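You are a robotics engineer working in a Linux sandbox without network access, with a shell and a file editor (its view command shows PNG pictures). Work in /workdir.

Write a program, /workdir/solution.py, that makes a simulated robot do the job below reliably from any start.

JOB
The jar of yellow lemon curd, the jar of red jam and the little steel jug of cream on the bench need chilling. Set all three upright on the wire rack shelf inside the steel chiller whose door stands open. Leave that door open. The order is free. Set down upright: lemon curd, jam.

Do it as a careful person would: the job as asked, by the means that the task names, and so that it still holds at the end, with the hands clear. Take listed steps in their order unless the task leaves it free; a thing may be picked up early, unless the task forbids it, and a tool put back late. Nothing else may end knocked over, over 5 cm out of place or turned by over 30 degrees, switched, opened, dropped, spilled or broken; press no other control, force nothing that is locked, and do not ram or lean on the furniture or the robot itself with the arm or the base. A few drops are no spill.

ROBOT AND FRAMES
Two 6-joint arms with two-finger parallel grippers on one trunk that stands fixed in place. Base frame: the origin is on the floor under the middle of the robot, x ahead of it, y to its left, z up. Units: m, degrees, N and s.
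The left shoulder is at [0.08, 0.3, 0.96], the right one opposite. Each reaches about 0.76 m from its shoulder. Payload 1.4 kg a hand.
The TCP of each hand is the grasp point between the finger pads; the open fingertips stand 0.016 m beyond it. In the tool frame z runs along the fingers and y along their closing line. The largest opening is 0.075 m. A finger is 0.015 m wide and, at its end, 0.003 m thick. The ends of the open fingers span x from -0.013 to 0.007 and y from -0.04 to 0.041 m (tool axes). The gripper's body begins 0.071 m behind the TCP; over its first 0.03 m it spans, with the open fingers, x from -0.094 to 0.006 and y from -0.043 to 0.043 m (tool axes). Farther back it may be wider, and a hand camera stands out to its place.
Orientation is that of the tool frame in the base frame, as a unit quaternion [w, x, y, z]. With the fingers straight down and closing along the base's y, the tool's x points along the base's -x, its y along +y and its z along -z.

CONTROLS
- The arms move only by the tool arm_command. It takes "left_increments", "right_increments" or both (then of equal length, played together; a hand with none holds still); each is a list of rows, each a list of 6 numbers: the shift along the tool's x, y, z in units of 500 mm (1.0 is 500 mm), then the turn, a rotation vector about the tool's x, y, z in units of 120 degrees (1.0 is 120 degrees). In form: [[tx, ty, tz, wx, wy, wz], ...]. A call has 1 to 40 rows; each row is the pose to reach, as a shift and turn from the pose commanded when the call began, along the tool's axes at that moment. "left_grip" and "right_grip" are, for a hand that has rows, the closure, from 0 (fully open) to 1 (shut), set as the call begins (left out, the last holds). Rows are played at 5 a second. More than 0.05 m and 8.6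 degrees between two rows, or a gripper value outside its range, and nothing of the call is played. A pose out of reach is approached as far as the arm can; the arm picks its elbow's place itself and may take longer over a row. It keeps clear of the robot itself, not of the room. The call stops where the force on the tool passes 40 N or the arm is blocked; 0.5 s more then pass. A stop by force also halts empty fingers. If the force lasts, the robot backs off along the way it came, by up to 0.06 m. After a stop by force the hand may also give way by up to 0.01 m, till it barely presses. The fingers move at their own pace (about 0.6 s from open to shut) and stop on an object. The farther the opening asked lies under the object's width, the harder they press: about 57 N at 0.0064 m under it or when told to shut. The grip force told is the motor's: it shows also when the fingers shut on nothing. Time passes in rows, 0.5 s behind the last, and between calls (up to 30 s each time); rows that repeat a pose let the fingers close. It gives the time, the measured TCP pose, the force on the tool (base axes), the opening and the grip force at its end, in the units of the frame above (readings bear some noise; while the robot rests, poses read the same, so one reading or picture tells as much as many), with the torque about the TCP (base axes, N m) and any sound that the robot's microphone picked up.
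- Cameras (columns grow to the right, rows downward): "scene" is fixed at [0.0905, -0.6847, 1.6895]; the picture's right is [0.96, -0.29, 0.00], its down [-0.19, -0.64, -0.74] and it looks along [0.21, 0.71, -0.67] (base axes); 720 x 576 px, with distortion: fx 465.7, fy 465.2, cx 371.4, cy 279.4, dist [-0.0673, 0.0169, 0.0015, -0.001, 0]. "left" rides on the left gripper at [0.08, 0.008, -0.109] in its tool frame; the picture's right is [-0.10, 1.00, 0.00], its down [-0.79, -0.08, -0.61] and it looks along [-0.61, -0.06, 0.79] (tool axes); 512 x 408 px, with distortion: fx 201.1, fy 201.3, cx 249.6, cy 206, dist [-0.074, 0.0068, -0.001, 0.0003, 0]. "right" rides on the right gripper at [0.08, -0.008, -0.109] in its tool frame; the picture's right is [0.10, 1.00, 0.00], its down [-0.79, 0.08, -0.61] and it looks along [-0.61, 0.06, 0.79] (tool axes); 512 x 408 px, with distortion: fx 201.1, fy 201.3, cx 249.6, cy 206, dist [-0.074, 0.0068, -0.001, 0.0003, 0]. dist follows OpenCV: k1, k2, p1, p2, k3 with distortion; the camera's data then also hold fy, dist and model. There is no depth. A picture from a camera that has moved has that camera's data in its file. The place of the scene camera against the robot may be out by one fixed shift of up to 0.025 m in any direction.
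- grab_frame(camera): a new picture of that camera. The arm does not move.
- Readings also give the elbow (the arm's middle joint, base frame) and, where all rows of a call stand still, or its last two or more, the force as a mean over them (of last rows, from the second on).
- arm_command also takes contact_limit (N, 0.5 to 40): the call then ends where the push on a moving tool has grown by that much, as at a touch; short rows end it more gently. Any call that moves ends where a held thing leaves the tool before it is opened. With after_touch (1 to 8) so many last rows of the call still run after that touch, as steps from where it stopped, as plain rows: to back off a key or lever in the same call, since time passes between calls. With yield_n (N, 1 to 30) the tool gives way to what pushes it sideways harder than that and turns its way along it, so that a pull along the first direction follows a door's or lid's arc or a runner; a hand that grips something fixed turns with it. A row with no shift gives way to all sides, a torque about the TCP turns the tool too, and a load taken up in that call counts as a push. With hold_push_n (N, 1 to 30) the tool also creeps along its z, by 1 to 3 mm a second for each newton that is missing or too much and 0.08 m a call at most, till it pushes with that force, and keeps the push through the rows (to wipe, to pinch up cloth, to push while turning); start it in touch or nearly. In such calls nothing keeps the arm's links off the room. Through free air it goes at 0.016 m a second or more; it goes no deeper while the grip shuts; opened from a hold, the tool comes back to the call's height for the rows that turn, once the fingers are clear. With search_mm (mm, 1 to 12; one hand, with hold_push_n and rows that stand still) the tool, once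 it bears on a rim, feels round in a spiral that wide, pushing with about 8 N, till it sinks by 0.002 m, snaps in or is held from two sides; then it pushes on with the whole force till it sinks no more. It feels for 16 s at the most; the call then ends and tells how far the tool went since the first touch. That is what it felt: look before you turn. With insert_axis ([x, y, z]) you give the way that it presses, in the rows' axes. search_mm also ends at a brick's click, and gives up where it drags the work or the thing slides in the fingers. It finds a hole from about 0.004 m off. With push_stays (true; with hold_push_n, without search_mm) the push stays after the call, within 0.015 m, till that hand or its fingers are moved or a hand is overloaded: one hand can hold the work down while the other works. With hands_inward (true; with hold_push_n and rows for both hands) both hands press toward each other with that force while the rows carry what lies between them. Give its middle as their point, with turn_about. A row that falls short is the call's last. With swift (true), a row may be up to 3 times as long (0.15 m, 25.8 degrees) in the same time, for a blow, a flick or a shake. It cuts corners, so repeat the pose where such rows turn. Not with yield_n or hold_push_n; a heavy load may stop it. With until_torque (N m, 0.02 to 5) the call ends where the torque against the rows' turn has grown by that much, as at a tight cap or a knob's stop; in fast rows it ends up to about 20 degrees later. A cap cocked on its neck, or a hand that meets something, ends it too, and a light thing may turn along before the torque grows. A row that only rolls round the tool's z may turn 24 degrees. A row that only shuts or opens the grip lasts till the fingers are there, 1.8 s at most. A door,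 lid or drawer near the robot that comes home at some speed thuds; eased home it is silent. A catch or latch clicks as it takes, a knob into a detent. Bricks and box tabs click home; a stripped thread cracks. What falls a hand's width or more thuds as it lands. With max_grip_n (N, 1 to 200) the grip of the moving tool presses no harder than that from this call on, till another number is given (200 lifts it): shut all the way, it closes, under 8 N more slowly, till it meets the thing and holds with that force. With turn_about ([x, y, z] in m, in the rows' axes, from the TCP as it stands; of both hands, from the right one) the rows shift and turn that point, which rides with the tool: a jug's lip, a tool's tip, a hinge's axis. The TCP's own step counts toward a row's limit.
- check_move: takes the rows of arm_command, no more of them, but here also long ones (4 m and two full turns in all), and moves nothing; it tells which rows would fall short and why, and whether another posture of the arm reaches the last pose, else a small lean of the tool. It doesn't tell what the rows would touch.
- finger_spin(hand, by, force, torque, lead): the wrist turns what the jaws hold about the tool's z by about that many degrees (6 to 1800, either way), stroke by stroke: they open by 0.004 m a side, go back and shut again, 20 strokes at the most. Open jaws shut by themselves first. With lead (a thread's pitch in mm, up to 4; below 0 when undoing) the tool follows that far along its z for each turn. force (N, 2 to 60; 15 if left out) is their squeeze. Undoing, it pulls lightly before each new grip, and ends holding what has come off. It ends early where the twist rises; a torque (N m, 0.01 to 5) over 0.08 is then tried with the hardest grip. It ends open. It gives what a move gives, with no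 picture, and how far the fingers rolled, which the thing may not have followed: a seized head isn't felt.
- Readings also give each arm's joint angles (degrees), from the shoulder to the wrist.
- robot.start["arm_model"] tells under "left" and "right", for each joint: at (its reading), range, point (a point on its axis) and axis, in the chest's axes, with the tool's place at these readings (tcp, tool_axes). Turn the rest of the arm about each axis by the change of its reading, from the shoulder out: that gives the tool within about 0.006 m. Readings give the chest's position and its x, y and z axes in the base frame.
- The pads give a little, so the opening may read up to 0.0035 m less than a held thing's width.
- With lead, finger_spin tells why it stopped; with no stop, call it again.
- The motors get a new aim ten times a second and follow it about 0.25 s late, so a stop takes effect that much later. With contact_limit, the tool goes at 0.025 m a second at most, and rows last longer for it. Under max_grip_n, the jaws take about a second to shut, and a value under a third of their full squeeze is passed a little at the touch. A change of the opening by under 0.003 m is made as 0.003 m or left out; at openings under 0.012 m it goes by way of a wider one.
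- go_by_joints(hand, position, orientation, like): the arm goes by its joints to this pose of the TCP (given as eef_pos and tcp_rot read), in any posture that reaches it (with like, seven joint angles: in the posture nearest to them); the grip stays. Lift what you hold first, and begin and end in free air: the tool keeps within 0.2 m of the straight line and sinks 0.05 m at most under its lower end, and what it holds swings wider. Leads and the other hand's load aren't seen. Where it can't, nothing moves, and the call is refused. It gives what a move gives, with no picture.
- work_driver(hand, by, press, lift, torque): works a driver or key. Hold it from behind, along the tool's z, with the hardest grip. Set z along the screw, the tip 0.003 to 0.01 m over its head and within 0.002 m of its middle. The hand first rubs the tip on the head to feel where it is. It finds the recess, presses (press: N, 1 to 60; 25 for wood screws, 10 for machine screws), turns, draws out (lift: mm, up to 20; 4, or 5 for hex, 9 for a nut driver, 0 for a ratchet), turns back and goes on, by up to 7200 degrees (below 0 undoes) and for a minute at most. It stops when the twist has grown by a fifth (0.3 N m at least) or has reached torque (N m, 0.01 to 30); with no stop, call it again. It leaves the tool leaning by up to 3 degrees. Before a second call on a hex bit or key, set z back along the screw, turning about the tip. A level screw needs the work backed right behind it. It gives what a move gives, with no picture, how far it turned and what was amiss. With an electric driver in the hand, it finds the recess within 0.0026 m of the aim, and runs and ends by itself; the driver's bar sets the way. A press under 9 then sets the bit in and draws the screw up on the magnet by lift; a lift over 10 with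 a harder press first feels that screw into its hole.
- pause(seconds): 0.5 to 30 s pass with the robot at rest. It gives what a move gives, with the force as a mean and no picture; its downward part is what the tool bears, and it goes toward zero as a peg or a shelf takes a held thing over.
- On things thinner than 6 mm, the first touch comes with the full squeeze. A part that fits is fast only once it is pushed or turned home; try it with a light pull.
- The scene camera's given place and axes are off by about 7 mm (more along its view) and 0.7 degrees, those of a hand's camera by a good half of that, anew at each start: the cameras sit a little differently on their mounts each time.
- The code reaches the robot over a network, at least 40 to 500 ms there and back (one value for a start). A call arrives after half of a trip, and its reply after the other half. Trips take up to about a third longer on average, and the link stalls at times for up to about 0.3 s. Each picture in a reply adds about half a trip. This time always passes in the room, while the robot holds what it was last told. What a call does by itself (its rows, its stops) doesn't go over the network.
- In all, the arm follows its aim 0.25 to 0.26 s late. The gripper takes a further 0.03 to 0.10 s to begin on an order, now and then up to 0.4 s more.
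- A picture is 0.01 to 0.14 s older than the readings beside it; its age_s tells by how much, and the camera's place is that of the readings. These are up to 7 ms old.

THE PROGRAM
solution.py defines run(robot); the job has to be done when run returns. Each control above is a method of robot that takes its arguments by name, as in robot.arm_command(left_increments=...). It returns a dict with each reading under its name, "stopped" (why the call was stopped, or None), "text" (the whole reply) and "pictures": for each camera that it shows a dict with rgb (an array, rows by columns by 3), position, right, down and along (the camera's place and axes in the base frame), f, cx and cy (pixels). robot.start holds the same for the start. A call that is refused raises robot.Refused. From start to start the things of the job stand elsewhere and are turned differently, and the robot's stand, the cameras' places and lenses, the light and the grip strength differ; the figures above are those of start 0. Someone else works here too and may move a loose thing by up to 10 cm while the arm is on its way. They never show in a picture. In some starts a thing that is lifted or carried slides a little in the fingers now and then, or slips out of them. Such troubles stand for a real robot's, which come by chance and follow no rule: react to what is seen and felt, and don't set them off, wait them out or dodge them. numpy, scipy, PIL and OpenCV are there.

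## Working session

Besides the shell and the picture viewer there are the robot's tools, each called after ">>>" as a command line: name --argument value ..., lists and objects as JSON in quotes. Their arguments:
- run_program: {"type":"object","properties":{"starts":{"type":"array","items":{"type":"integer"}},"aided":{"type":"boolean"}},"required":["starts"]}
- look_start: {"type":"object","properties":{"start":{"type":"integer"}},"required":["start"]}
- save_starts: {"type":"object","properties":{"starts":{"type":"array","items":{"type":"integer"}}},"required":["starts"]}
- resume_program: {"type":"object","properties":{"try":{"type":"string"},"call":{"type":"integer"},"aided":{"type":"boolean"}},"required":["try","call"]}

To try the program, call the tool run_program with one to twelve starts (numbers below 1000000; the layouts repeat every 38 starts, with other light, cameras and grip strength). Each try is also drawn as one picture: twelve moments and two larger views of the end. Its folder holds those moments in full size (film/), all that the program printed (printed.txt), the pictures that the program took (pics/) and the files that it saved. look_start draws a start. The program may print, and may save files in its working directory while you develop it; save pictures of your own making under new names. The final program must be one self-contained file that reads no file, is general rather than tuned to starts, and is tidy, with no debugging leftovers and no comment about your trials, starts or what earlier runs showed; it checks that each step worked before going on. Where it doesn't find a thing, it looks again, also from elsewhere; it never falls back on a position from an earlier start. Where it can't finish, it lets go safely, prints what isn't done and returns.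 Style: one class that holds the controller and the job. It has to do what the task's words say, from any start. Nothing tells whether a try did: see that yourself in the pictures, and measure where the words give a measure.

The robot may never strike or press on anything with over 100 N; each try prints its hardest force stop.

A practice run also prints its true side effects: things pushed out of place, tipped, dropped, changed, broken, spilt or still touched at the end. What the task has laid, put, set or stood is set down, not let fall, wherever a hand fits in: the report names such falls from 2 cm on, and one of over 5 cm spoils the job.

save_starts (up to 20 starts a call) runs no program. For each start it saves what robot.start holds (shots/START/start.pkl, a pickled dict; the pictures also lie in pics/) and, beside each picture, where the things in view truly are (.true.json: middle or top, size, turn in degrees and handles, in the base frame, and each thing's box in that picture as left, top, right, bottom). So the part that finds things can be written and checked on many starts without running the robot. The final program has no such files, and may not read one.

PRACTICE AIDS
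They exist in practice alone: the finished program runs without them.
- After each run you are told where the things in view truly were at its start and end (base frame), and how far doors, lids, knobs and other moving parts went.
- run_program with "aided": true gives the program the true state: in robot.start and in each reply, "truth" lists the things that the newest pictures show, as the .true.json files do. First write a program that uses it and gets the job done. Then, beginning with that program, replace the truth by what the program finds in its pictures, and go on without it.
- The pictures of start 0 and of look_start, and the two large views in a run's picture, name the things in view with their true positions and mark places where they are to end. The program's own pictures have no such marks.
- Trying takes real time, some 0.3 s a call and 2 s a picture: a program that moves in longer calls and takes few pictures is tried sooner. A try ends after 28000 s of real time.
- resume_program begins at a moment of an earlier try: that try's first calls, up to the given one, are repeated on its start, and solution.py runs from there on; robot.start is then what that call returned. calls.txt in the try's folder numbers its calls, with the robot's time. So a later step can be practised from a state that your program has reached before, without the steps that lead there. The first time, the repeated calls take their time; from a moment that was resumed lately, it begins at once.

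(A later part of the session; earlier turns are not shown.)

```bash
cd /workdir && cat src/d_job.py | head -420
```

```text
class ChillerJob:
    """The controller of both arms, and the job. A step that has not worked raises a RuntimeError."""

    def __init__(self, robot):
        self.robot, self.state = robot, robot.start
        self.rng = np.random.default_rng(0)
        self.axes, self.origin = np.eye(3), np.zeros(3)
        self.aim = {hand: self.reading(hand) for hand in SIDE}
        self.bias = {hand: (np.zeros(3), np.eye(3)) for hand in SIDE}
        self.things = [SimpleNamespace(name=name, shape=shape, foot=None, handle=0.0, votes=0.0, on_rack=False,
                                       brought=False, seen=False, tries=0) for name, shape in SHAPES.items()]
        self.mount, self.rest = {hand: self.calibrate(hand) for hand in SIDE}, {}
        self.scene = self.clear_to = self.held = self.way_out = None
        self.busy, self.hold, self.finished = "left", BY_LID, False

    # Where the hands are.

    def reading(self, hand):
        """The tool's place and axes in the base frame, as the motors tell them."""
        axes = Rotation.from_quat(np.roll(self.state[hand + "_tcp_rot"], -1)).as_matrix()
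        return np.array(self.state[hand + "_eef_pos"]), axes

    def tool(self, hand):
        """The tool's place and axes in the room, put right by what its camera last saw."""
        (position, axes), (shift, twist) = self.reading(hand), self.bias[hand]
        return (position - self.origin) @ self.axes + shift, self.axes.T @ axes @ twist

    def pose(self, hand):
        position, axes = self.tool(hand)
        return np.r_[position, Rotation.from_matrix(axes @ LEVEL_TOOL.T).as_euler("ZXY", degrees=True)[[0, 2, 1]]]

    def as_read(self, hand, poses):
        """What the readings are when the tool truly has these poses."""
        shift, twist = self.bias[hand]
        return (poses[..., :3] - shift) @ self.axes.T + self.origin, self.axes @ tool_axes(poses) @ twist.T

    def opening(self, hand):
        return self.state[hand + "_gripper_width"]

    # Room to move.

    def body(self, hand, poses, load=None, opening=FULL_OPENING):
        """The arm's slack to its limits, and balls in the room that cover arm, hand and load."""
        slack, centres, radii = arm_posture(hand, *self.as_read(hand, poses))
        balls = hand_balls(hand, self.hold.width if load else opening)
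        parts = [(centres - self.origin) @ self.axes + self.bias[hand][0],
                 poses[:, None, :3] + balls[:, :3] @ tool_axes(poses).transpose(0, 2, 1)]
        radii = np.r_[radii, balls[:, 3]]
        if load:
            balls = load_balls(load.shape)
            parts.append(foot_under(self.hold, poses)[:, None] + balls[:, :3])
            radii = np.r_[radii, balls[:, 3]]
        return slack, np.concatenate(parts, 1), radii

    def obstacles(self, without=None, wary=False):
        """Boxes and posts to keep off. The bench counts as laden where it isn't known to be clear, or all over."""
        laden = [[[BENCH_EDGE, -2.0, BENCH], [0.0, 0.2, 1.02]]] if wary or self.clear_to is None else []
        if self.clear_to is not None:
            laden += [[[BENCH_EDGE, -2.0, BENCH], [0.0, self.clear_to, 0.937]],
                      [[BENCH_EDGE, -2.0, BENCH], [0.1, self.clear_to - 0.25, 1.04]]]
        posts = [(*thing.foot[:2], 0.042, thing.foot[2] + thing.shape.height)
                 for thing in self.things if thing.foot is not None and thing is not without]
        return np.concatenate([FURNITURE, laden]), posts

    def gaps(self, hand, poses, obstacles, load=None, opening=FULL_OPENING):
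        """For each pose, the room left to the joints, the arm, the camera, the gripper and the load."""
        slack, centres, radii = self.body(hand, poses.reshape(-1, 6), load, opening)
        in_base = centres @ self.axes.T + self.origin
        gap = np.minimum(box_distance(centres, obstacles[0]), post_distance(centres, obstacles[1]))
        gap = np.minimum(gap, post_distance(in_base, MAST))
        gap[:, 3:] = np.minimum(gap[:, 3:], box_distance(in_base[:, 3:], PLATE))
        gap[:, 8:] = np.minimum(gap[:, 8:], post_distance(in_base[:, 8:], SHOULDERS))
        other = OTHER[hand]  # if it is at work, it will be parked before this arm moves
        _, theirs, sizes = self.body(other, (self.rest[other] if other == self.busy else self.pose(other))[None])
        for centre, size in zip(theirs[0, ::3], sizes[::3]):
            gap[:, ::2] = np.minimum(gap[:, ::2], np.linalg.norm(centres[:, ::2] - centre, axis=-1) - size - 0.03)
        parts = np.minimum.reduceat(gap - radii, [0, 12, 16, 46] if load else [0, 12, 16], axis=1)
        return np.c_[slack, parts].reshape(*poses.shape[:-1], -1)

    def lane_risk(self, hand, hold, poses, obstacles, lane):
        """A cost for each pose that grows steeply as its lane of (back, up) steps runs out of room."""
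        steps = [backed_off(poses, back) + up * RISE for back, up in lane]
        gaps = np.min([self.gaps(hand, step, obstacles, opening=hold.opening) for step in steps], 0)
        return (np.maximum(1 - gaps / 0.035, 0) ** 4).sum(-1) + UNSAFE * (gaps.min(-1) < 0)

    def route(self, hand, goal, wary=False):
        """Poses that lead to the goal with room to spare. A load stays upright, low and over the bench."""
        ends, obstacles = np.array([self.pose(hand), goal]), self.obstacles(self.held, wary)
        margin, freedom, low, high = 0.045, np.array([1, 1, 1, 300, 300, 0]), -np.inf, np.inf
        if self.held:
            margin, freedom = 0.035, np.array([0.6, 1, 1, 300, 0, 0])
            low, high = ends.min(0) - [0.02, 0.05, 0, 30, 0, 0], ends.max(0) + [0.08, 0.05, 0, 30, 0, 0]
            high = np.maximum(high, low + 0.15 * RISE)

        wanted = np.minimum(self.gaps(hand, ends, obstacles, self.held).min(0), 0.025)

        def judge(vias, count):
            """The cost of each route, and the room that it leaves at the least."""
            nodes = np.insert(vias, [0, vias.shape[1]], ends, axis=1)
            share = np.linspace(0, 1, count)[:, None]
            poses = nodes[:, :-1, None] * (1 - share) + nodes[:, 1:, None] * share
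            gaps = self.gaps(hand, poses, obstacles, self.held)
            toll = 1 + 30 * tightness(gaps, margin)
            if self.held:
                toll += 40 * (poses[..., 2] - low[2]) + 200 * (MID_BENCH - poses[..., 0]).clip(0)
            cost = (path_length(np.diff(nodes, axis=1)) * toll.mean(-1)).sum(1)
            return cost + 150 * (wanted - gaps).max((1, 2, 3)).clip(0), gaps.min((1, 2))

        found = straight = np.linspace(*ends, 5)[None, 1:-1]
        for reach in (0.1, 0.15, 0.2, 0.1, 0.15, 0.25):
            best = straight
            for spread in reach * np.repeat([1, 0.7, 0.5, 0.3, 0.2, 0.1], 3):
                noise = self.rng.normal(size=(40, 3, 6)) * self.rng.random((40, 3, 1)) ** 2
                noise += self.rng.normal(size=(40, 1, 6)) * self.rng.random((40, 3, 6)) ** 2
                vias = np.r_[best, np.clip(best + spread * freedom * noise, low, high)]
                best = vias[[np.argmin(judge(vias, 7)[0])]]
            found = np.r_[found, best]
            cost, least = judge(found, 20)
            if all(least[np.argmin(cost)] > wanted - 0.004):
                break
        if all(least[np.argmin(cost)] > np.minimum(wanted - 0.004, 0.006)):
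            return [*found[np.argmin(cost)], goal]
        if wary:
            return self.route(hand, goal)
        raise RuntimeError(f"there is no free way for the {hand} arm")

    # Moving.

    def lead(self, hand):
        """How far the command lies ahead of the reading, in the tool's axes: the soft joints sag and stick."""
        (position, axes), (aim, aim_axes) = self.reading(hand), self.aim[hand]
        return (aim - position) @ axes, axes.T @ aim_axes

    def play_rows(self, hand, positions, axes):
        aim, aim_axes = self.aim[hand]
        turns = Rotation.from_matrix(aim_axes.T @ axes).as_rotvec(degrees=True)
        nodes = np.r_[np.zeros((1, 6)), np.c_[(positions - aim) @ aim_axes, turns]]
        rows = subdivide(nodes, 0.035) / ([0.5] * 3 + [120] * 3)
        return self.robot.arm_command(**{hand + "_increments": rows.tolist()})

    def step_by_joints(self, hand, positions, axes):
        """A short step with a jar: its weight bends the wrist so far that rows would end as blocked."""
        orientation = np.roll(Rotation.from_matrix(axes[-1]).as_quat(), 1)
        try:
            return self.robot.go_by_joints(hand=hand, position=positions[-1].tolist(), orientation=orientation.tolist(),
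                                           like=list(self.state[hand + "_joint angles"]))
        except self.robot.Refused:
            return self.play_rows(hand, positions, axes)

    def send(self, hand, poses, lead):
        """Goes through these poses in one call, commanding each with the given lead."""
        positions, axes = ahead(self.as_read(hand, poses), lead)
        play = self.step_by_joints if self.held and self.hold is BY_LID else self.play_rows
        self.state = play(hand, positions, axes)
        self.aim[hand] = positions[-1], axes[-1]
        stopped, short = self.state["stopped"], "out of reach" in self.state["text"]
        if stopped or short:
            self.aim[hand] = ahead(self.reading(hand), lead)
        if self.held and abs(self.opening(hand) - self.hold.width) > 0.012:
            thing, self.held = self.held, None
            if stopped:
                self.aim[hand] = self.reading(hand)
            raise RuntimeError(f"the {thing.name} slipped out of the fingers")
        if stopped:
            raise RuntimeError(f"the {hand} arm was {stopped}")
        if short and path_length(self.pose(hand) - poses[-1]) > 0.03:
            raise RuntimeError(f"the {hand} arm can't go any farther this way")

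    def follow(self, hand, nodes, step=0.025, rows=5):
        """Goes through the nodes, and after every few rows takes out the error that the readings show."""
        last = self.pose(hand)
        path = subdivide([last, *nodes], step)
        for part in np.array_split(path, -(-len(path) // rows)):
            fading = np.linspace(1, 0, len(part) + 1)[1:, None]
            self.send(hand, part + (self.pose(hand) - last) * fading, self.lead(hand))
            last = part[-1]
            if np.linalg.norm(self.lead(hand)[0]) > (0.11 if self.held else 0.045):
                raise RuntimeError(f"something is in the way of the {hand} arm")

    def settle(self, hand, goal, tolerance=0.003, tries=6):
        """Corrects until the tool is at the goal; along the fingers' closing line it is twice as strict."""
        for _ in range(tries):
            error = self.pose(hand) - goal
            sideways = error[:3] @ tool_axes(goal)[:, 1]
            if max(np.abs(error[:3]).max(), 2 * abs(sideways), np.abs(error[3:]).max() / 400) < tolerance:
                return
            self.follow(hand, [goal], 0.01, 3)

    def creep(self, hand, goal):
        self.follow(hand, [goal], self.hold.pace if self.held else 0.006, 3)
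        self.settle(hand, goal)

    def travel(self, hand, goal, wary=False):
        self.follow(hand, self.route(hand, goal, wary), 2 * self.hold.pace if self.held else 0.025, 4)
        self.settle(hand, goal, 0.008)

    def step_clear(self, hand):
        """Makes the small move that gives the empty hand and its arm the most room."""
        steps = self.rng.uniform([-0.08, -0.04, -0.03, -15, -25, 0], [0.03, 0.04, 0.06, 15, 5, 0], (800, 6))
        poses = self.pose(hand) + np.linspace(0.15, 1, 5)[:, None, None] * steps
        cost = tightness(self.gaps(hand, poses, self.obstacles(wary=True)), 0.035) ** 2
        self.follow(hand, [poses[-1, np.argmin(cost.mean(0) + 0.1 * path_length(steps))]], 0.012, 3)

    def park(self, hand):
        self.travel(hand, self.rest[hand], wary=True)

    def set_fingers(self, hand, opening):
        order = {hand + "_increments": [[0.0] * 6] * 5, hand + "_grip": 1 - opening / FULL_OPENING}
        self.state = self.robot.arm_command(max_grip_n=self.hold.squeeze, **order)
        if self.state["stopped"]:
            self.aim[hand] = self.reading(hand)

    # Looking.

    def calibrate(self, hand):
        """Where the camera truly sits on the hand, found from the open fingers in its first picture."""
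        picture = self.state["pictures"][hand]
        (position, axes), (tcp, tool) = camera_pose(picture), self.reading(hand)
        view = make_view(picture, (position - tcp) @ tool, tool.T @ axes)
        change, match, _ = register(view, np.zeros(3), np.full(6, 0.003), self.rng, FINGER_EDGES)
        return view.position + change[:3] * (match > 0.2), view.axes

    def picture(self, camera):
        return self.robot.grab_frame(camera=camera)["pictures"][camera]

    def mask_arm(self, view, hand):
        _, centres, radii = self.body(hand, self.pose(hand)[None])
        mask_balls(view, centres[0], radii)

    def look(self, hand, spread=(0.005, 0.02)):
        """A view of the hand's camera, fitted to the furniture; the fit also corrects the hand's pose."""
        tool = tcp, axes = self.tool(hand)
        view = make_view(self.picture(hand), *ahead(tool, self.mount[hand]))
        mask_own_hand(view, tcp, axes, self.opening(hand))
        self.mask_arm(view, OTHER[hand])
        bare = placed_at(view, view.position, view.axes)
        for thing in self.things:
            if thing.foot is not None:
                hide(bare, thing.shape, foot_under(self.hold, self.pose(hand)) if thing is self.held else thing.foot)
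        change, match, count = register(bare, tcp, np.repeat(spread, 3), self.rng)
        if match < 0.5:  # the play in the wrist may have gone over to its other side
            wide = register(bare, tcp, np.repeat((0.01, 0.045), 3), self.rng)
            change, match, count = wide if wide[1] > match + 0.04 else (change, match, count)
        view.fitted = match > (0.3 if count > 60 else 0.45)
        if view.fitted:
            shift, twist = self.bias[hand]
            self.bias[hand] = shift + change[:3], twist @ Rotation.from_rotvec(change[3:] @ axes).as_matrix()
            view = moved(view, change, tcp)
        return add_features(view)

    def look_from_above(self):
        view = make_view(self.picture("scene"), self.scene.position, self.scene.axes)
        for hand in SIDE:
            self.mask_arm(view, hand)
        view.fitted = True
        return add_features(view)

    def find_room(self):
        """Finds the chiller. Should an arm hide it, both hands are drawn in a little and it is looked for again."""
        found = find_chiller(self.robot.start["pictures"]["scene"], self.rng)
        for _ in range(3):
            if found is None:
                for hand in SIDE:
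                    self.follow(hand, [self.pose(hand) - [0.01, 0, 0, 0, 12, 0]], 0.015)
                found = find_chiller(self.picture("scene"), self.rng)
        if found is None:
            raise RuntimeError("the chiller is not in sight")
        self.axes, self.origin, self.scene = found

    def locate(self, views, thing):
        """Looks for the thing about its last place, or else everywhere. A thing that is hidden keeps its place."""
        if thing.foot is not None:
            level = RACK if thing.on_rack else BENCH
            feet, scores = search(views, thing.name, level, thing.foot[1] - 0.13, thing.foot[1] + 0.13)
            near = np.linalg.norm((feet - thing.foot)[:, :2], axis=1) < 0.015
            here = scores[near].max(initial=-1)
            if here > max(scores.max() - 0.08, 0.06):
                thing.foot, thing.seen = feet[near][np.argmax(scores[near])], True
                return
            if here > -0.05 and scores.max() < SURE:
                return
        found = [search(views, thing.name, BENCH, -0.9, 0.2)]
        if thing.brought:
            found.append(search(views, thing.name, RACK, -0.2, 0.2))
        feet, scores = map(np.concatenate, zip(*found))
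        thing.seen, thing.votes = scores.max() > SURE, 0.0
        thing.foot = feet[np.argmax(scores)] if thing.seen else None
        thing.on_rack = thing.seen and thing.foot[2] == RACK

    def survey(self, spread=(0.005, 0.02)):
        """Finds all things anew with all three cameras."""
        views = [view for view in [self.look(hand, spread) for hand in SIDE] if view.fitted] + [self.look_from_above()]
        for thing in self.things:
            self.locate(views, thing)
            if thing.foot is None:
                continue
            if not thing.on_rack:
                self.clear_to = min(thing.foot[1] - 0.05, self.clear_to or 0.0)
            for view in views:
                if thing.shape is JAR:
                    hide(view, JAR, thing.foot)
                else:
                    self.find_handle(view, thing, sharpen(view, JUG, thing.foot, JUG.doubt))

    def find_handle(self, view, thing, foot):
        thing.votes = thing.votes + handle_votes(view, foot)
        thing.handle = HANDLE_TURNS[np.argmax(thing.votes)]

    def look_closely(self, hand, thing):
        """Measures the place of the thing in front of the hand. Gives False if it doesn't stand there any more."""
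        view = self.look(hand, (0.002, 0.008))
        feet, scores = search([view], thing.name, BENCH, thing.foot[1] - 0.11, thing.foot[1] + 0.11)
        here = scores[np.linalg.norm((feet - thing.foot)[:, :2], axis=1) < 0.013].max(initial=-1)
        if here < max(scores.max() - 0.08, -0.05):
            return False
        thing.foot = sharpen(view, thing.shape, thing.foot, thing.shape.doubt)
        if thing.shape is JUG:
            self.find_handle(view, thing, thing.foot)
        return True

    def measure_sag(self, hand):
        """How much lower the held thing hangs than it would if it had been taken perfectly and hadn't slid."""
        view, shape, grip = self.look(hand), self.held.shape, self.held.grip
        view = placed_at(view, *ahead((grip[:3] + UP, tool_axes(grip)), self.mount[hand]))
        foot = foot_under(self.hold, grip) + UP
        return foot[2] - sharpen(view, shape, foot - 0.004 * UP, (0.006, 0.002, 0.012), shape.steady_from)[2]

    def choose_rest(self, hand):
        """A pose near the shoulder, with room all round, from which the camera overlooks the bench."""
        shoulder = (np.array([0.06, 0.3 * SIDE[hand], 0.0]) - self.origin) @ self.axes
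        facing = np.degrees(np.arctan2(-0.25 - shoulder[1], -0.05 - shoulder[0]))
        spans = np.arange(-60, 61, 6.0), np.arange(0.18, 0.37, 0.03), [1.08, 1.11, 1.14, 1.17]
        swing, reach, height = lattice(*spans).reshape(-1, 3).T
        way = np.radians(swing)
        places = np.stack([shoulder[0] + reach * np.cos(way), shoulder[1] + reach * np.sin(way), height], -1)
        poses = make_poses(places, np.degrees(np.arctan2(-0.25 - places[:, 1], 0.25 - places[:, 0])), 38.0)
        room = np.minimum(self.gaps(hand, poses, self.obstacles()).min(-1), 0.05)
        return poses[np.argmax(room - 0.05 * reach - 0.05 * height - 2e-4 * np.abs(swing - 0.3 * facing))]

    def choose_outlook(self, hand, point, heading):
        """The least risky pose, clear of all that may stand on the bench, in which the fingers point at this spot."""
        spans = [0.1, 0.13, 0.16, 0.2], [-30, -15, 0, 15, 30], [5, 15, 25, 35, 45, 60]
        distance, swing, pitch = lattice(*spans).reshape(-1, 3).T
        poses = make_poses(point, heading + swing, pitch)
        poses[:, :3] -= distance[:, None] * tool_axes(poses)[:, :, 2]
        risk = tightness(self.gaps(hand, poses, self.obstacles(wary=True)), 0.035)
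        risk += distance + np.abs(swing) / 300 + np.abs(pitch - 28) / 300
        return risk.min(), poses[np.argmin(risk)]

    def look_around(self):
        """Looks along the bench from close by, a stretch at a time, until no thing is missing."""
        for y in (-0.25, 0.0, -0.5, 0.12, -0.7):
            if all(thing.foot is not None for thing in self.things):
                break
            outlooks = {hand: self.choose_outlook(hand, np.array([-0.05, y, 0.96]), self.rest[hand][3]) for hand in SIDE}
            hand = min(SIDE, key=lambda hand: outlooks[hand][0])
            if outlooks[hand][0] < 0.8:
                self.employ(hand)
                self.travel(hand, outlooks[hand][1], wary=True)
                self.survey()

    # Planning.

    def bench_options(self, hand, thing, hold, feet, pitches):
        """Grips on the thing, were it at these feet, by foot, heading and pitch, and their risks."""
        poses = grip_poses(hold, feet[:, None, None], HEADINGS[:, None], np.array(pitches, float))
        lane = [(0.0, 0.0), (0.03, 0.0), (0.06, 0.0), (0.085, 0.01), (0.01, 0.03)]
        return poses, self.lane_risk(hand, hold, poses, self.obstacles(thing), lane) + (HEADINGS[:, None] / 400) ** 2

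    def best_grip(self, hand, thing, hold, pitches):
        poses, risk = self.bench_options(hand, thing, hold, thing.foot[None], pitches)
        risk += handle_risk(hold, thing.handle - HEADINGS[:, None])
        best = np.unravel_index(np.argmin(risk), risk.shape)
        return risk[best] + hold.risk + 0.05 * (hand != self.busy), poses[best]

    def best_entry(self, hand, hold, slot, slots):
        """The least risky pose for setting a thing in this slot, even with jars in all the others."""
        posts = [(*other[:2], 0.042, RACK + JAR.height) for other in slots if other is not slot]
        poses = grip_poses(hold, slot, np.arange(-48.0, 49.0, 3.0), hold.rack_pitch)
        lane = [(0.0, 0.0), (0.03, 0.01), (0.07, 0.014), (0.11, 0.014), (0.15, 0.014)]
        risk = self.lane_risk(hand, hold, poses, (FURNITURE, posts), lane) + (poses[:, 3] / 150) ** 2
        return risk.min(), poses[np.argmin(risk)]

    def relays(self, thing, entries):
        """Ways to set the thing elsewhere on the bench, from where a hand can take it to its slot."""
        feet = lattice([-0.08, -0.06], np.arange(0.08, self.clear_to + 0.05, -0.04), [BENCH]).reshape(-1, 3)
        feet = feet[post_distance(feet + 0.05 * UP, self.obstacles(thing)[1]) > 0.06]
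        if len(feet) == 0:
            return
        firm = thing.shape.holds[0]
        onward = np.min([self.bench_options(hand, thing, firm, feet, firm.pitches[:2])[1].min(-1) + entries[hand][0]
                         for hand in SIDE], 0)
        onward += 0.2 * np.abs(feet - thing.foot)[:, 1:2]
        for hand, hold in product(SIDE, thing.shape.holds):
            poses, risks = self.bench_options(hand, thing, hold, feet, hold.pitches)
            for index, pitch in enumerate(hold.pitches):
                risk, grip = self.best_grip(hand, thing, hold, [pitch])
                spin = HEADINGS[:, None] - grip[3]
                total = risk + risks[:, :, index, None] + onward[:, None, :] + (spin / 500) ** 2
                total += handle_risk(firm, thing.handle + spin - HEADINGS)
                foot, heading, _ = np.unravel_index(np.argmin(total), total.shape)
                yield SimpleNamespace(thing=thing, risk=total.min() + 0.25, hand=hand, hold=hold, grip=grip,
                                      target=poses[foot, heading, index])

    def share_rack(self):
        """The places on the rack that are taken, and as many free ones as are still needed."""
        taken = [thing.foot for thing in self.things if thing.on_rack]
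        free = []
        for y in sorted(np.arange(-0.15, 0.151, 0.005), key=lambda y: np.abs(y - SLOT_SIDES).min()):
            slot = np.array([SLOT_DEPTH, y, RACK])
            if len(taken + free) < len(self.things) and all(np.linalg.norm(slot - foot) > 0.1 for foot in taken + free):
                free.append(slot)
        return taken, free

    def plan(self, first=None):
        """Shares the free slots out among the waiting things, and gives the move for the first, or else the easiest."""
        things, (taken, slots) = self.waiting(), self.share_rack()
        if not slots:
```

```bash
cd /workdir && sed -n 420,612p src/d_job.py; cat dev/tail.py; cat dev/run_dev.py dev/run_final.py
```

```text
        if not slots:
            raise RuntimeError("there is no room left on the rack")
        moves = {}
        for thing in things:
            hold = thing.shape.holds[0]
            grips = {hand: self.best_grip(hand, thing, hold, hold.pitches[:2]) for hand in SIDE}
            for index, slot in enumerate(slots):
                entries = {hand: self.best_entry(hand, hold, slot, slots + taken) for hand in SIDE}
                hand = min(SIDE, key=lambda hand: grips[hand][0] + entries[hand][0])
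                moves[thing.name, index] = SimpleNamespace(
                    thing=thing, risk=grips[hand][0] + entries[hand][0], hand=hand, hold=hold, grip=grips[hand][1],
                    target=entries[hand][1], entries=entries, least=min(entry[0] for entry in entries.values()))

        def effort(share):
            return sum(min(move.risk, move.least + 0.45) + 0.05 * abs(move.target[1] - move.grip[1]) for move in share)

        def turn_of(move):
            thing = move.thing
            return thing is not first, move.risk - move.least + 0.15 * (thing.shape is JUG) + 0.1 * thing.tries

        orders = permutations(range(len(slots)), min(len(slots), len(things)))
        shares = [[moves[thing.name, index] for thing, index in zip(things, order)] for order in orders]
        move = min(min(shares, key=effort), key=turn_of)
        if move.risk > move.least + 0.3:
            move = min([move, *self.relays(move.thing, move.entries)], key=lambda move: move.risk)
        return move

    # The job.

    def employ(self, hand):
        """Gets the other arm out of the way."""
        if self.busy == OTHER[hand]:
            self.park(self.busy)
        self.busy = hand

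    def approach(self, hand, thing, grip):
        """Slides the open fingers round the thing, looking before each step, and gives the pose that they reach."""
        hold, start = self.hold, backed_off(grip, 0.085) + 0.01 * RISE
        self.travel(hand, start)
        self.set_fingers(hand, hold.opening)
        for distance in (0.058, 0.036, hold.short):
            if not self.look_closely(hand, thing):
                raise RuntimeError(f"the {thing.name} is no longer where it was")
            if handle_risk(hold, thing.handle - grip[3]) > 1.5:
                raise RuntimeError("the jug's handle is in the way")
            grip, self.way_out = grip_poses(hold, thing.foot, grip[3], grip[4]), start
            self.creep(hand, backed_off(grip, distance - hold.short))
        return grip

    def pick(self, hand, thing, grip):
        """Takes the thing, lifts it just clear, and brings it away from the cabinets and the bench's edge."""
        grip, hold = self.approach(hand, thing, grip), self.hold
        thing.free_lead = self.lead(hand)
        self.set_fingers(hand, 0.0)
        if hold is BY_LID and self.opening(hand) > hold.width + 0.002:  # on the shoulder, under the lid
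            grip = grip + (self.opening(hand) - hold.width + 0.004) * RISE
            self.set_fingers(hand, hold.opening)
            self.creep(hand, grip)
            self.set_fingers(hand, 0.0)
        if abs(self.opening(hand) - hold.width) > hold.slack:
            raise RuntimeError(f"the fingers did not close properly on the {thing.name}")
        self.held, self.way_out, thing.grip = thing, None, grip
        self.settle(hand, grip + 0.015 * RISE, 0.005, 10)
        inward = np.clip(thing.foot[0], -0.1, -0.05) - thing.foot[0]
        self.follow(hand, [grip + [inward, 0, 0.025, 0, 0, 0]], 0.007, 3)

    def put(self, hand, target):
        """Carries the held thing to the target, sets it down there and draws the hand back."""
        thing, on_rack = self.held, target[2] > RACK
        front = backed_off(target, 0.135 / np.cos(np.radians(target[3]))) if on_rack else target + 0.02 * RISE
        self.travel(hand, front + 0.016 * RISE)
        sag = np.clip(self.measure_sag(hand), -0.004, 0.02)
        clear = min(sag + 0.014, 0.026) * RISE
        self.settle(hand, front + clear)
        self.way_out = front + clear if on_rack else backed_off(target, 0.085) + 0.01 * RISE
        thing.brought |= on_rack
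        self.creep(hand, target + clear)
        thing.foot, thing.on_rack, thing.seen, thing.votes = foot_under(self.hold, target), on_rack, False, 0.0
        thing.handle += target[3] - thing.grip[3]
        self.set_down(hand, target + sag * RISE)
        self.withdraw(hand)

    def set_down(self, hand, target):
        """Lowers the held thing, hands its weight over to what it stands on, and opens the fingers."""
        below = target - 0.004 * RISE
        self.follow(hand, [below], 0.004, 2)
        loaded, free = self.lead(hand), self.held.free_lead
        unbend = Rotation.from_matrix(loaded[1].T @ free[1]).as_rotvec()
        for share in (0.33, 0.67, 1.0):
            twist = loaded[1] @ Rotation.from_rotvec(share * unbend).as_matrix()
            self.send(hand, below[None], (loaded[0] + share * (free[0] - loaded[0]), twist))
        self.held = None
        self.send(hand, np.r_[below[:2], self.pose(hand)[2], below[3:]][None], free)
        self.set_fingers(hand, self.hold.opening)

    def withdraw(self, hand):
        """Draws the hand straight back, out of the chiller or off the thing that stands between its fingers."""
        if self.way_out is not None:
            pose = self.pose(hand) * [1, 1, 1, 1, 1, 0]
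            distance = min(np.linalg.norm((pose - self.way_out)[:3]), 0.045)
            self.follow(hand, [backed_off(pose, distance) + 0.004 * RISE], 0.005, 2)
            self.follow(hand, [self.way_out], 0.012, 2)
            self.way_out = None
        if not self.held and self.opening(hand) < FULL_OPENING - 0.003:
            self.set_fingers(hand, FULL_OPENING)

    def recover(self):
        """After a step that failed: puts back what is held, frees the hand, and looks at everything again."""
        hand = self.busy
        if not self.held:
            self.set_fingers(hand, self.hold.opening)
            self.send(hand, self.pose(hand)[None], (np.zeros(3), np.eye(3)))
        self.withdraw(hand)
        if self.held:
            self.put(hand, self.held.grip)
        self.step_clear(hand)
        self.survey()

    def shift(self):
        """Has a close look at the thing that is next and, if the plan still holds then, moves it."""
        move = self.plan()
        thing, hand, planned = move.thing, move.hand, move.thing.foot
        thing.tries += 1
        self.employ(hand)
        outlook = self.choose_outlook(hand, thing.foot + 0.6 * thing.shape.height * UP, move.grip[3])[1]
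        self.travel(hand, outlook, wary=True)
        self.survey()
        if thing.foot is None or np.linalg.norm(thing.foot - planned) > 0.04:
            return
        move = self.plan(thing)
        if move.risk > UNSAFE:
            move.thing.tries += 3
            raise RuntimeError(f"the fingers have no room to take the {move.thing.name}")
        if move.hand == hand and move.thing is thing:
            self.hold = move.hold
            self.pick(hand, thing, move.grip)
            self.put(hand, move.target)
            self.survey()
            if not thing.seen:
                raise RuntimeError(f"the {thing.name} is not seen where it was set down")

    def waiting(self):
        return [thing for thing in self.things if thing.foot is not None and not thing.on_rack and thing.tries < MOST_TRIES]

    def get_ready(self):
        self.find_room()
        for hand in SIDE:
            self.rest[hand] = self.choose_rest(hand)
            self.step_clear(hand)
            self.park(hand)
        self.survey((0.01, 0.045))

    def advance(self):
        """Moves one more thing or, if none is left on the bench, gets the hands clear and checks the whole."""
        self.look_around()
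        if self.waiting():
            self.shift()
        else:
            self.park(self.busy)
            self.survey()
            self.finished = not self.waiting()

    def let_go(self):
        """Sets a thing that is still held down where it is, and gets the hand clear."""
        hand, pose = self.busy, self.pose(self.busy)
        if self.held:
            pose[2] = (RACK if pose[2] > RACK and pose[0] > 0.03 else BENCH) + self.hold.height
            self.way_out, self.held.seen = backed_off(pose, 0.085) + 0.01 * RISE, False
            self.set_down(hand, pose)
        self.set_fingers(hand, self.hold.opening)
        self.withdraw(hand)
        self.park(hand)

    def attempt(self, step, times=1):
        """Whether the step has worked within so many tries."""
        for _ in range(times):
            try:
                step()
                return True
            except (RuntimeError, self.robot.Refused) as trouble:
                print(f"Trouble: {trouble}.")
        return False

    def work(self):
        if self.attempt(self.get_ready, 3):
            for _ in range(MOST_ROUNDS):
                if self.finished or not (self.attempt(self.advance) or self.attempt(self.recover, 3)):
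                    break
            if not self.finished:
                self.attempt(self.let_go, 3)
        for thing in self.things:
            if not (thing.on_rack and thing.seen):
                print(f"Not done: the {thing.name} has not been seen to stand on the rack.")


import pickle, time, traceback
TRUE = {'lemon curd': 'lemon curd jar', 'jam': 'strawberry jam jar', 'jug': 'little milk jug'}
def mm(v): return '(' + ' '.join(f'{x * 1e3:.0f}' for x in np.ravel(v)) + ')'


class Dev(ChillerJob):
    def setup(self):
        self.log = []; self.T = {}; self.calls = []; self.lines = []; self.now = {}
        self.note(self.robot.start); self.frame()
    def frame(self):
        d = self.T.get('blast chiller door')
        if d and not hasattr(self, 'tyaw'):
            pv = np.array(d['pivot']); v = pv[:2] - np.array(d['centre'][:2])
            self.tyaw = round(np.degrees(np.arctan2(v[1], v[0]) - np.arctan2(.017, .247)) / 5) * 5
            self.torigin = (pv + turn('z', self.tyaw) @ [0.037, -0.246, 0]) * [1, 1, 0]
    def say(self, *a, loud=False):
        line = f"{self.state['time_s']:.0f} " + ' '.join(str(x) for x in a); self.lines.append(line)
        if loud: print(line)
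    def note(self, r):
        now = {t['name']: t for t in r.get('truth') or []}
        for n, t in now.items():
            old = self.T.get(n)
            if old and 'centre' in t and not (self.held and TRUE[self.held.name] == n):
                d = np.subtract(t['centre'], old['centre'])
                if np.abs(d).max() > 0.004 and not (t['centre'][2] > 1.06 > old['centre'][2]) and not (n in TRUE.values() and old['centre'][2] > 1.06):
                    self.say('MOVED', n[:18], mm(d @ turn('z', getattr(self, 'tyaw', 0))), 'tilt', t.get('tilt'), self.stage(), loud=True)
        self.T.update(now); self.frame(); return now
    def truth(self, name, T=None):
        t = (T or self.T).get(TRUE[name])
        if t is None or not hasattr(self, 'tyaw'): return None
        c = np.array(t['centre']); c[2] -= SHAPES[name].height / 2
        if name == 'jug': c -= 0.0095 * np.array([np.cos(np.radians(t['yaw'])), np.sin(np.radians(t['yaw'])), 0])
        return (c - self.torigin) @ turn('z', self.tyaw), t['yaw'] - self.tyaw, t['tilt']
    def picture(self, camera):
        r = self.robot.grab_frame(camera=camera); self.now = self.note(r); self.last = r['pictures'][camera]
        return self.last
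    def record(self, camera, view):
        p = {k: v for k, v in self.last.items() if k != 'rgb'}; p['png'] = cv2.imencode('.png', self.last['rgb'])[1]
        self.log.append(dict(camera=camera, picture=p, position=view.position, axes=view.axes, fitted=view.fitted, free=np.packbits(view.free), stage=self.stage(),
            poses={h: self.pose(h) for h in SIDE}, opening={h: self.opening(h) for h in SIDE}, bias=dict(self.bias), room=(self.axes, self.origin), held=self.held and self.held.name, mount=self.mount,
            grip=self.held and self.held.grip, truth={n: self.truth(n) for n in TRUE}, fresh=[n for n in TRUE if TRUE[n] in self.now], belief={t.name: (t.foot, t.handle) for t in self.things}, time=self.state['time_s']))
    def stage(self):
        return (['end'] + [f.name for f in traceback.extract_stack() if f.name in ('survey', 'pick', 'approach', 'put', 'work', 'recover', 'shift', 'set_down', 'withdraw', 'park', 'step_clear')])[-1]
    def look(self, hand, *a, **k):
        before = self.bias[hand]
        view = super().look(hand, *a, **k); self.record(hand, view)
        self.say(f'#{len(self.log) - 1} look', self.stage(), hand, view.fitted, mm(self.bias[hand][0] - before[0]), Rotation.from_matrix(before[1].T @ self.bias[hand][1]).as_rotvec(degrees=True).round(1), loud=not view.fitted)
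        return view
    def look_from_above(self):
        view = super().look_from_above(); self.record('scene', view); return view
    def compare(self, thing, what, limit):
        t = self.truth(thing.name)
        if thing.foot is None: return self.say(what, thing.name, 'LOST', loud=True)
        if t is None: return self.say(what, thing.name, thing.foot.round(3))
        e = thing.foot - t[0]; h = (thing.handle - t[1] + 180) % 360 - 180 if thing.shape is JUG and not thing.on_rack else 0
        self.say(what, thing.name, mm(e), f'handle {h:.0f}' if h else '', f'tilt {t[2]}' if t[2] else '', loud=TRUE[thing.name] in self.now and (np.abs(e).max() > limit or abs(h) > 25 and what == 'close'))
    def survey(self, *a):
        super().survey(*a)
        for thing in self.things: self.compare(thing, 'survey', 0.02)
    def look_closely(self, hand, thing):
        ok = super().look_closely(hand, thing); self.compare(thing, 'close', 0.008); return ok
    def measure_sag(self, hand):
        sag = super().measure_sag(hand); t = self.truth(self.held.name)
        self.say('sag', self.held.name, mm(sag), t and (mm(foot_under(self.hold, self.pose(hand)) - t[0]), t[2]), loud=abs(sag) > 0.006); return sag
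    def set_fingers(self, hand, opening):
        super().set_fingers(hand, opening); self.say('grip', opening, self.opening(hand), self.pose(hand).round(3))
    def plan(self, first=None):
        m = super().plan(first)
        self.say(f"PLAN {m.thing.name} {m.hand[0]} {m.risk:.2f} {'TIPS' if m.hold is BY_TIPS else ''}{mm(m.grip[:2])} h{m.grip[3]:.0f} p{m.grip[4]:.0f} -> {'rack' if m.target[2] > RACK else 'RELAY'} {mm(m.target[1])} h{m.target[3]:.0f}", loud=bool(first) and (m.risk > 0.4 or m.target[2] < RACK)); return m
    def route(self, hand, goal, wary=False):
        r = super().route(hand, goal, wary)
        g = self.gaps(hand, subdivide([self.pose(hand), *r], 0.01), self.obstacles(self.held), self.held).min(0)
        self.say('route', self.stage(), hand, mm(g), np.array(r).round(2).tolist()); return r
    def send(self, hand, poses, lead):
        try:
            super().send(hand, poses, lead)
        finally:
            self.calls.append((self.state['time_s'], hand, self.stage(), poses[-1], self.pose(hand), lead[0], self.opening(hand), self.state[hand + '_contact_force'], self.held and self.held.name))
            self.slip_pose = poses[-1]
            extra = [l for l in self.state['text'].split('\n') if 'out of reach' in l or l.startswith('heard')]
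            if extra or self.state['stopped']: self.say('TEXT', self.stage(), (self.state['stopped'] or '')[15:60], mm(poses[-1][:3]), [l[:12] + l[l.find('('):][:60] for l in extra], loud=True)


def run(robot):
    np.set_printoptions(suppress=True, linewidth=200)
    job = Dev(robot); job.setup()
    try:
        job.work()
    finally:
        job.say('END', f'cpu {time.process_time():.0f}', loud=True)
        pickle.dump((job.log, job.calls), open('log.pkl', 'wb')); open('log.txt', 'w').write('\n'.join(job.lines) + '\n')


def run(robot):
    ChillerJob(robot).work()
```

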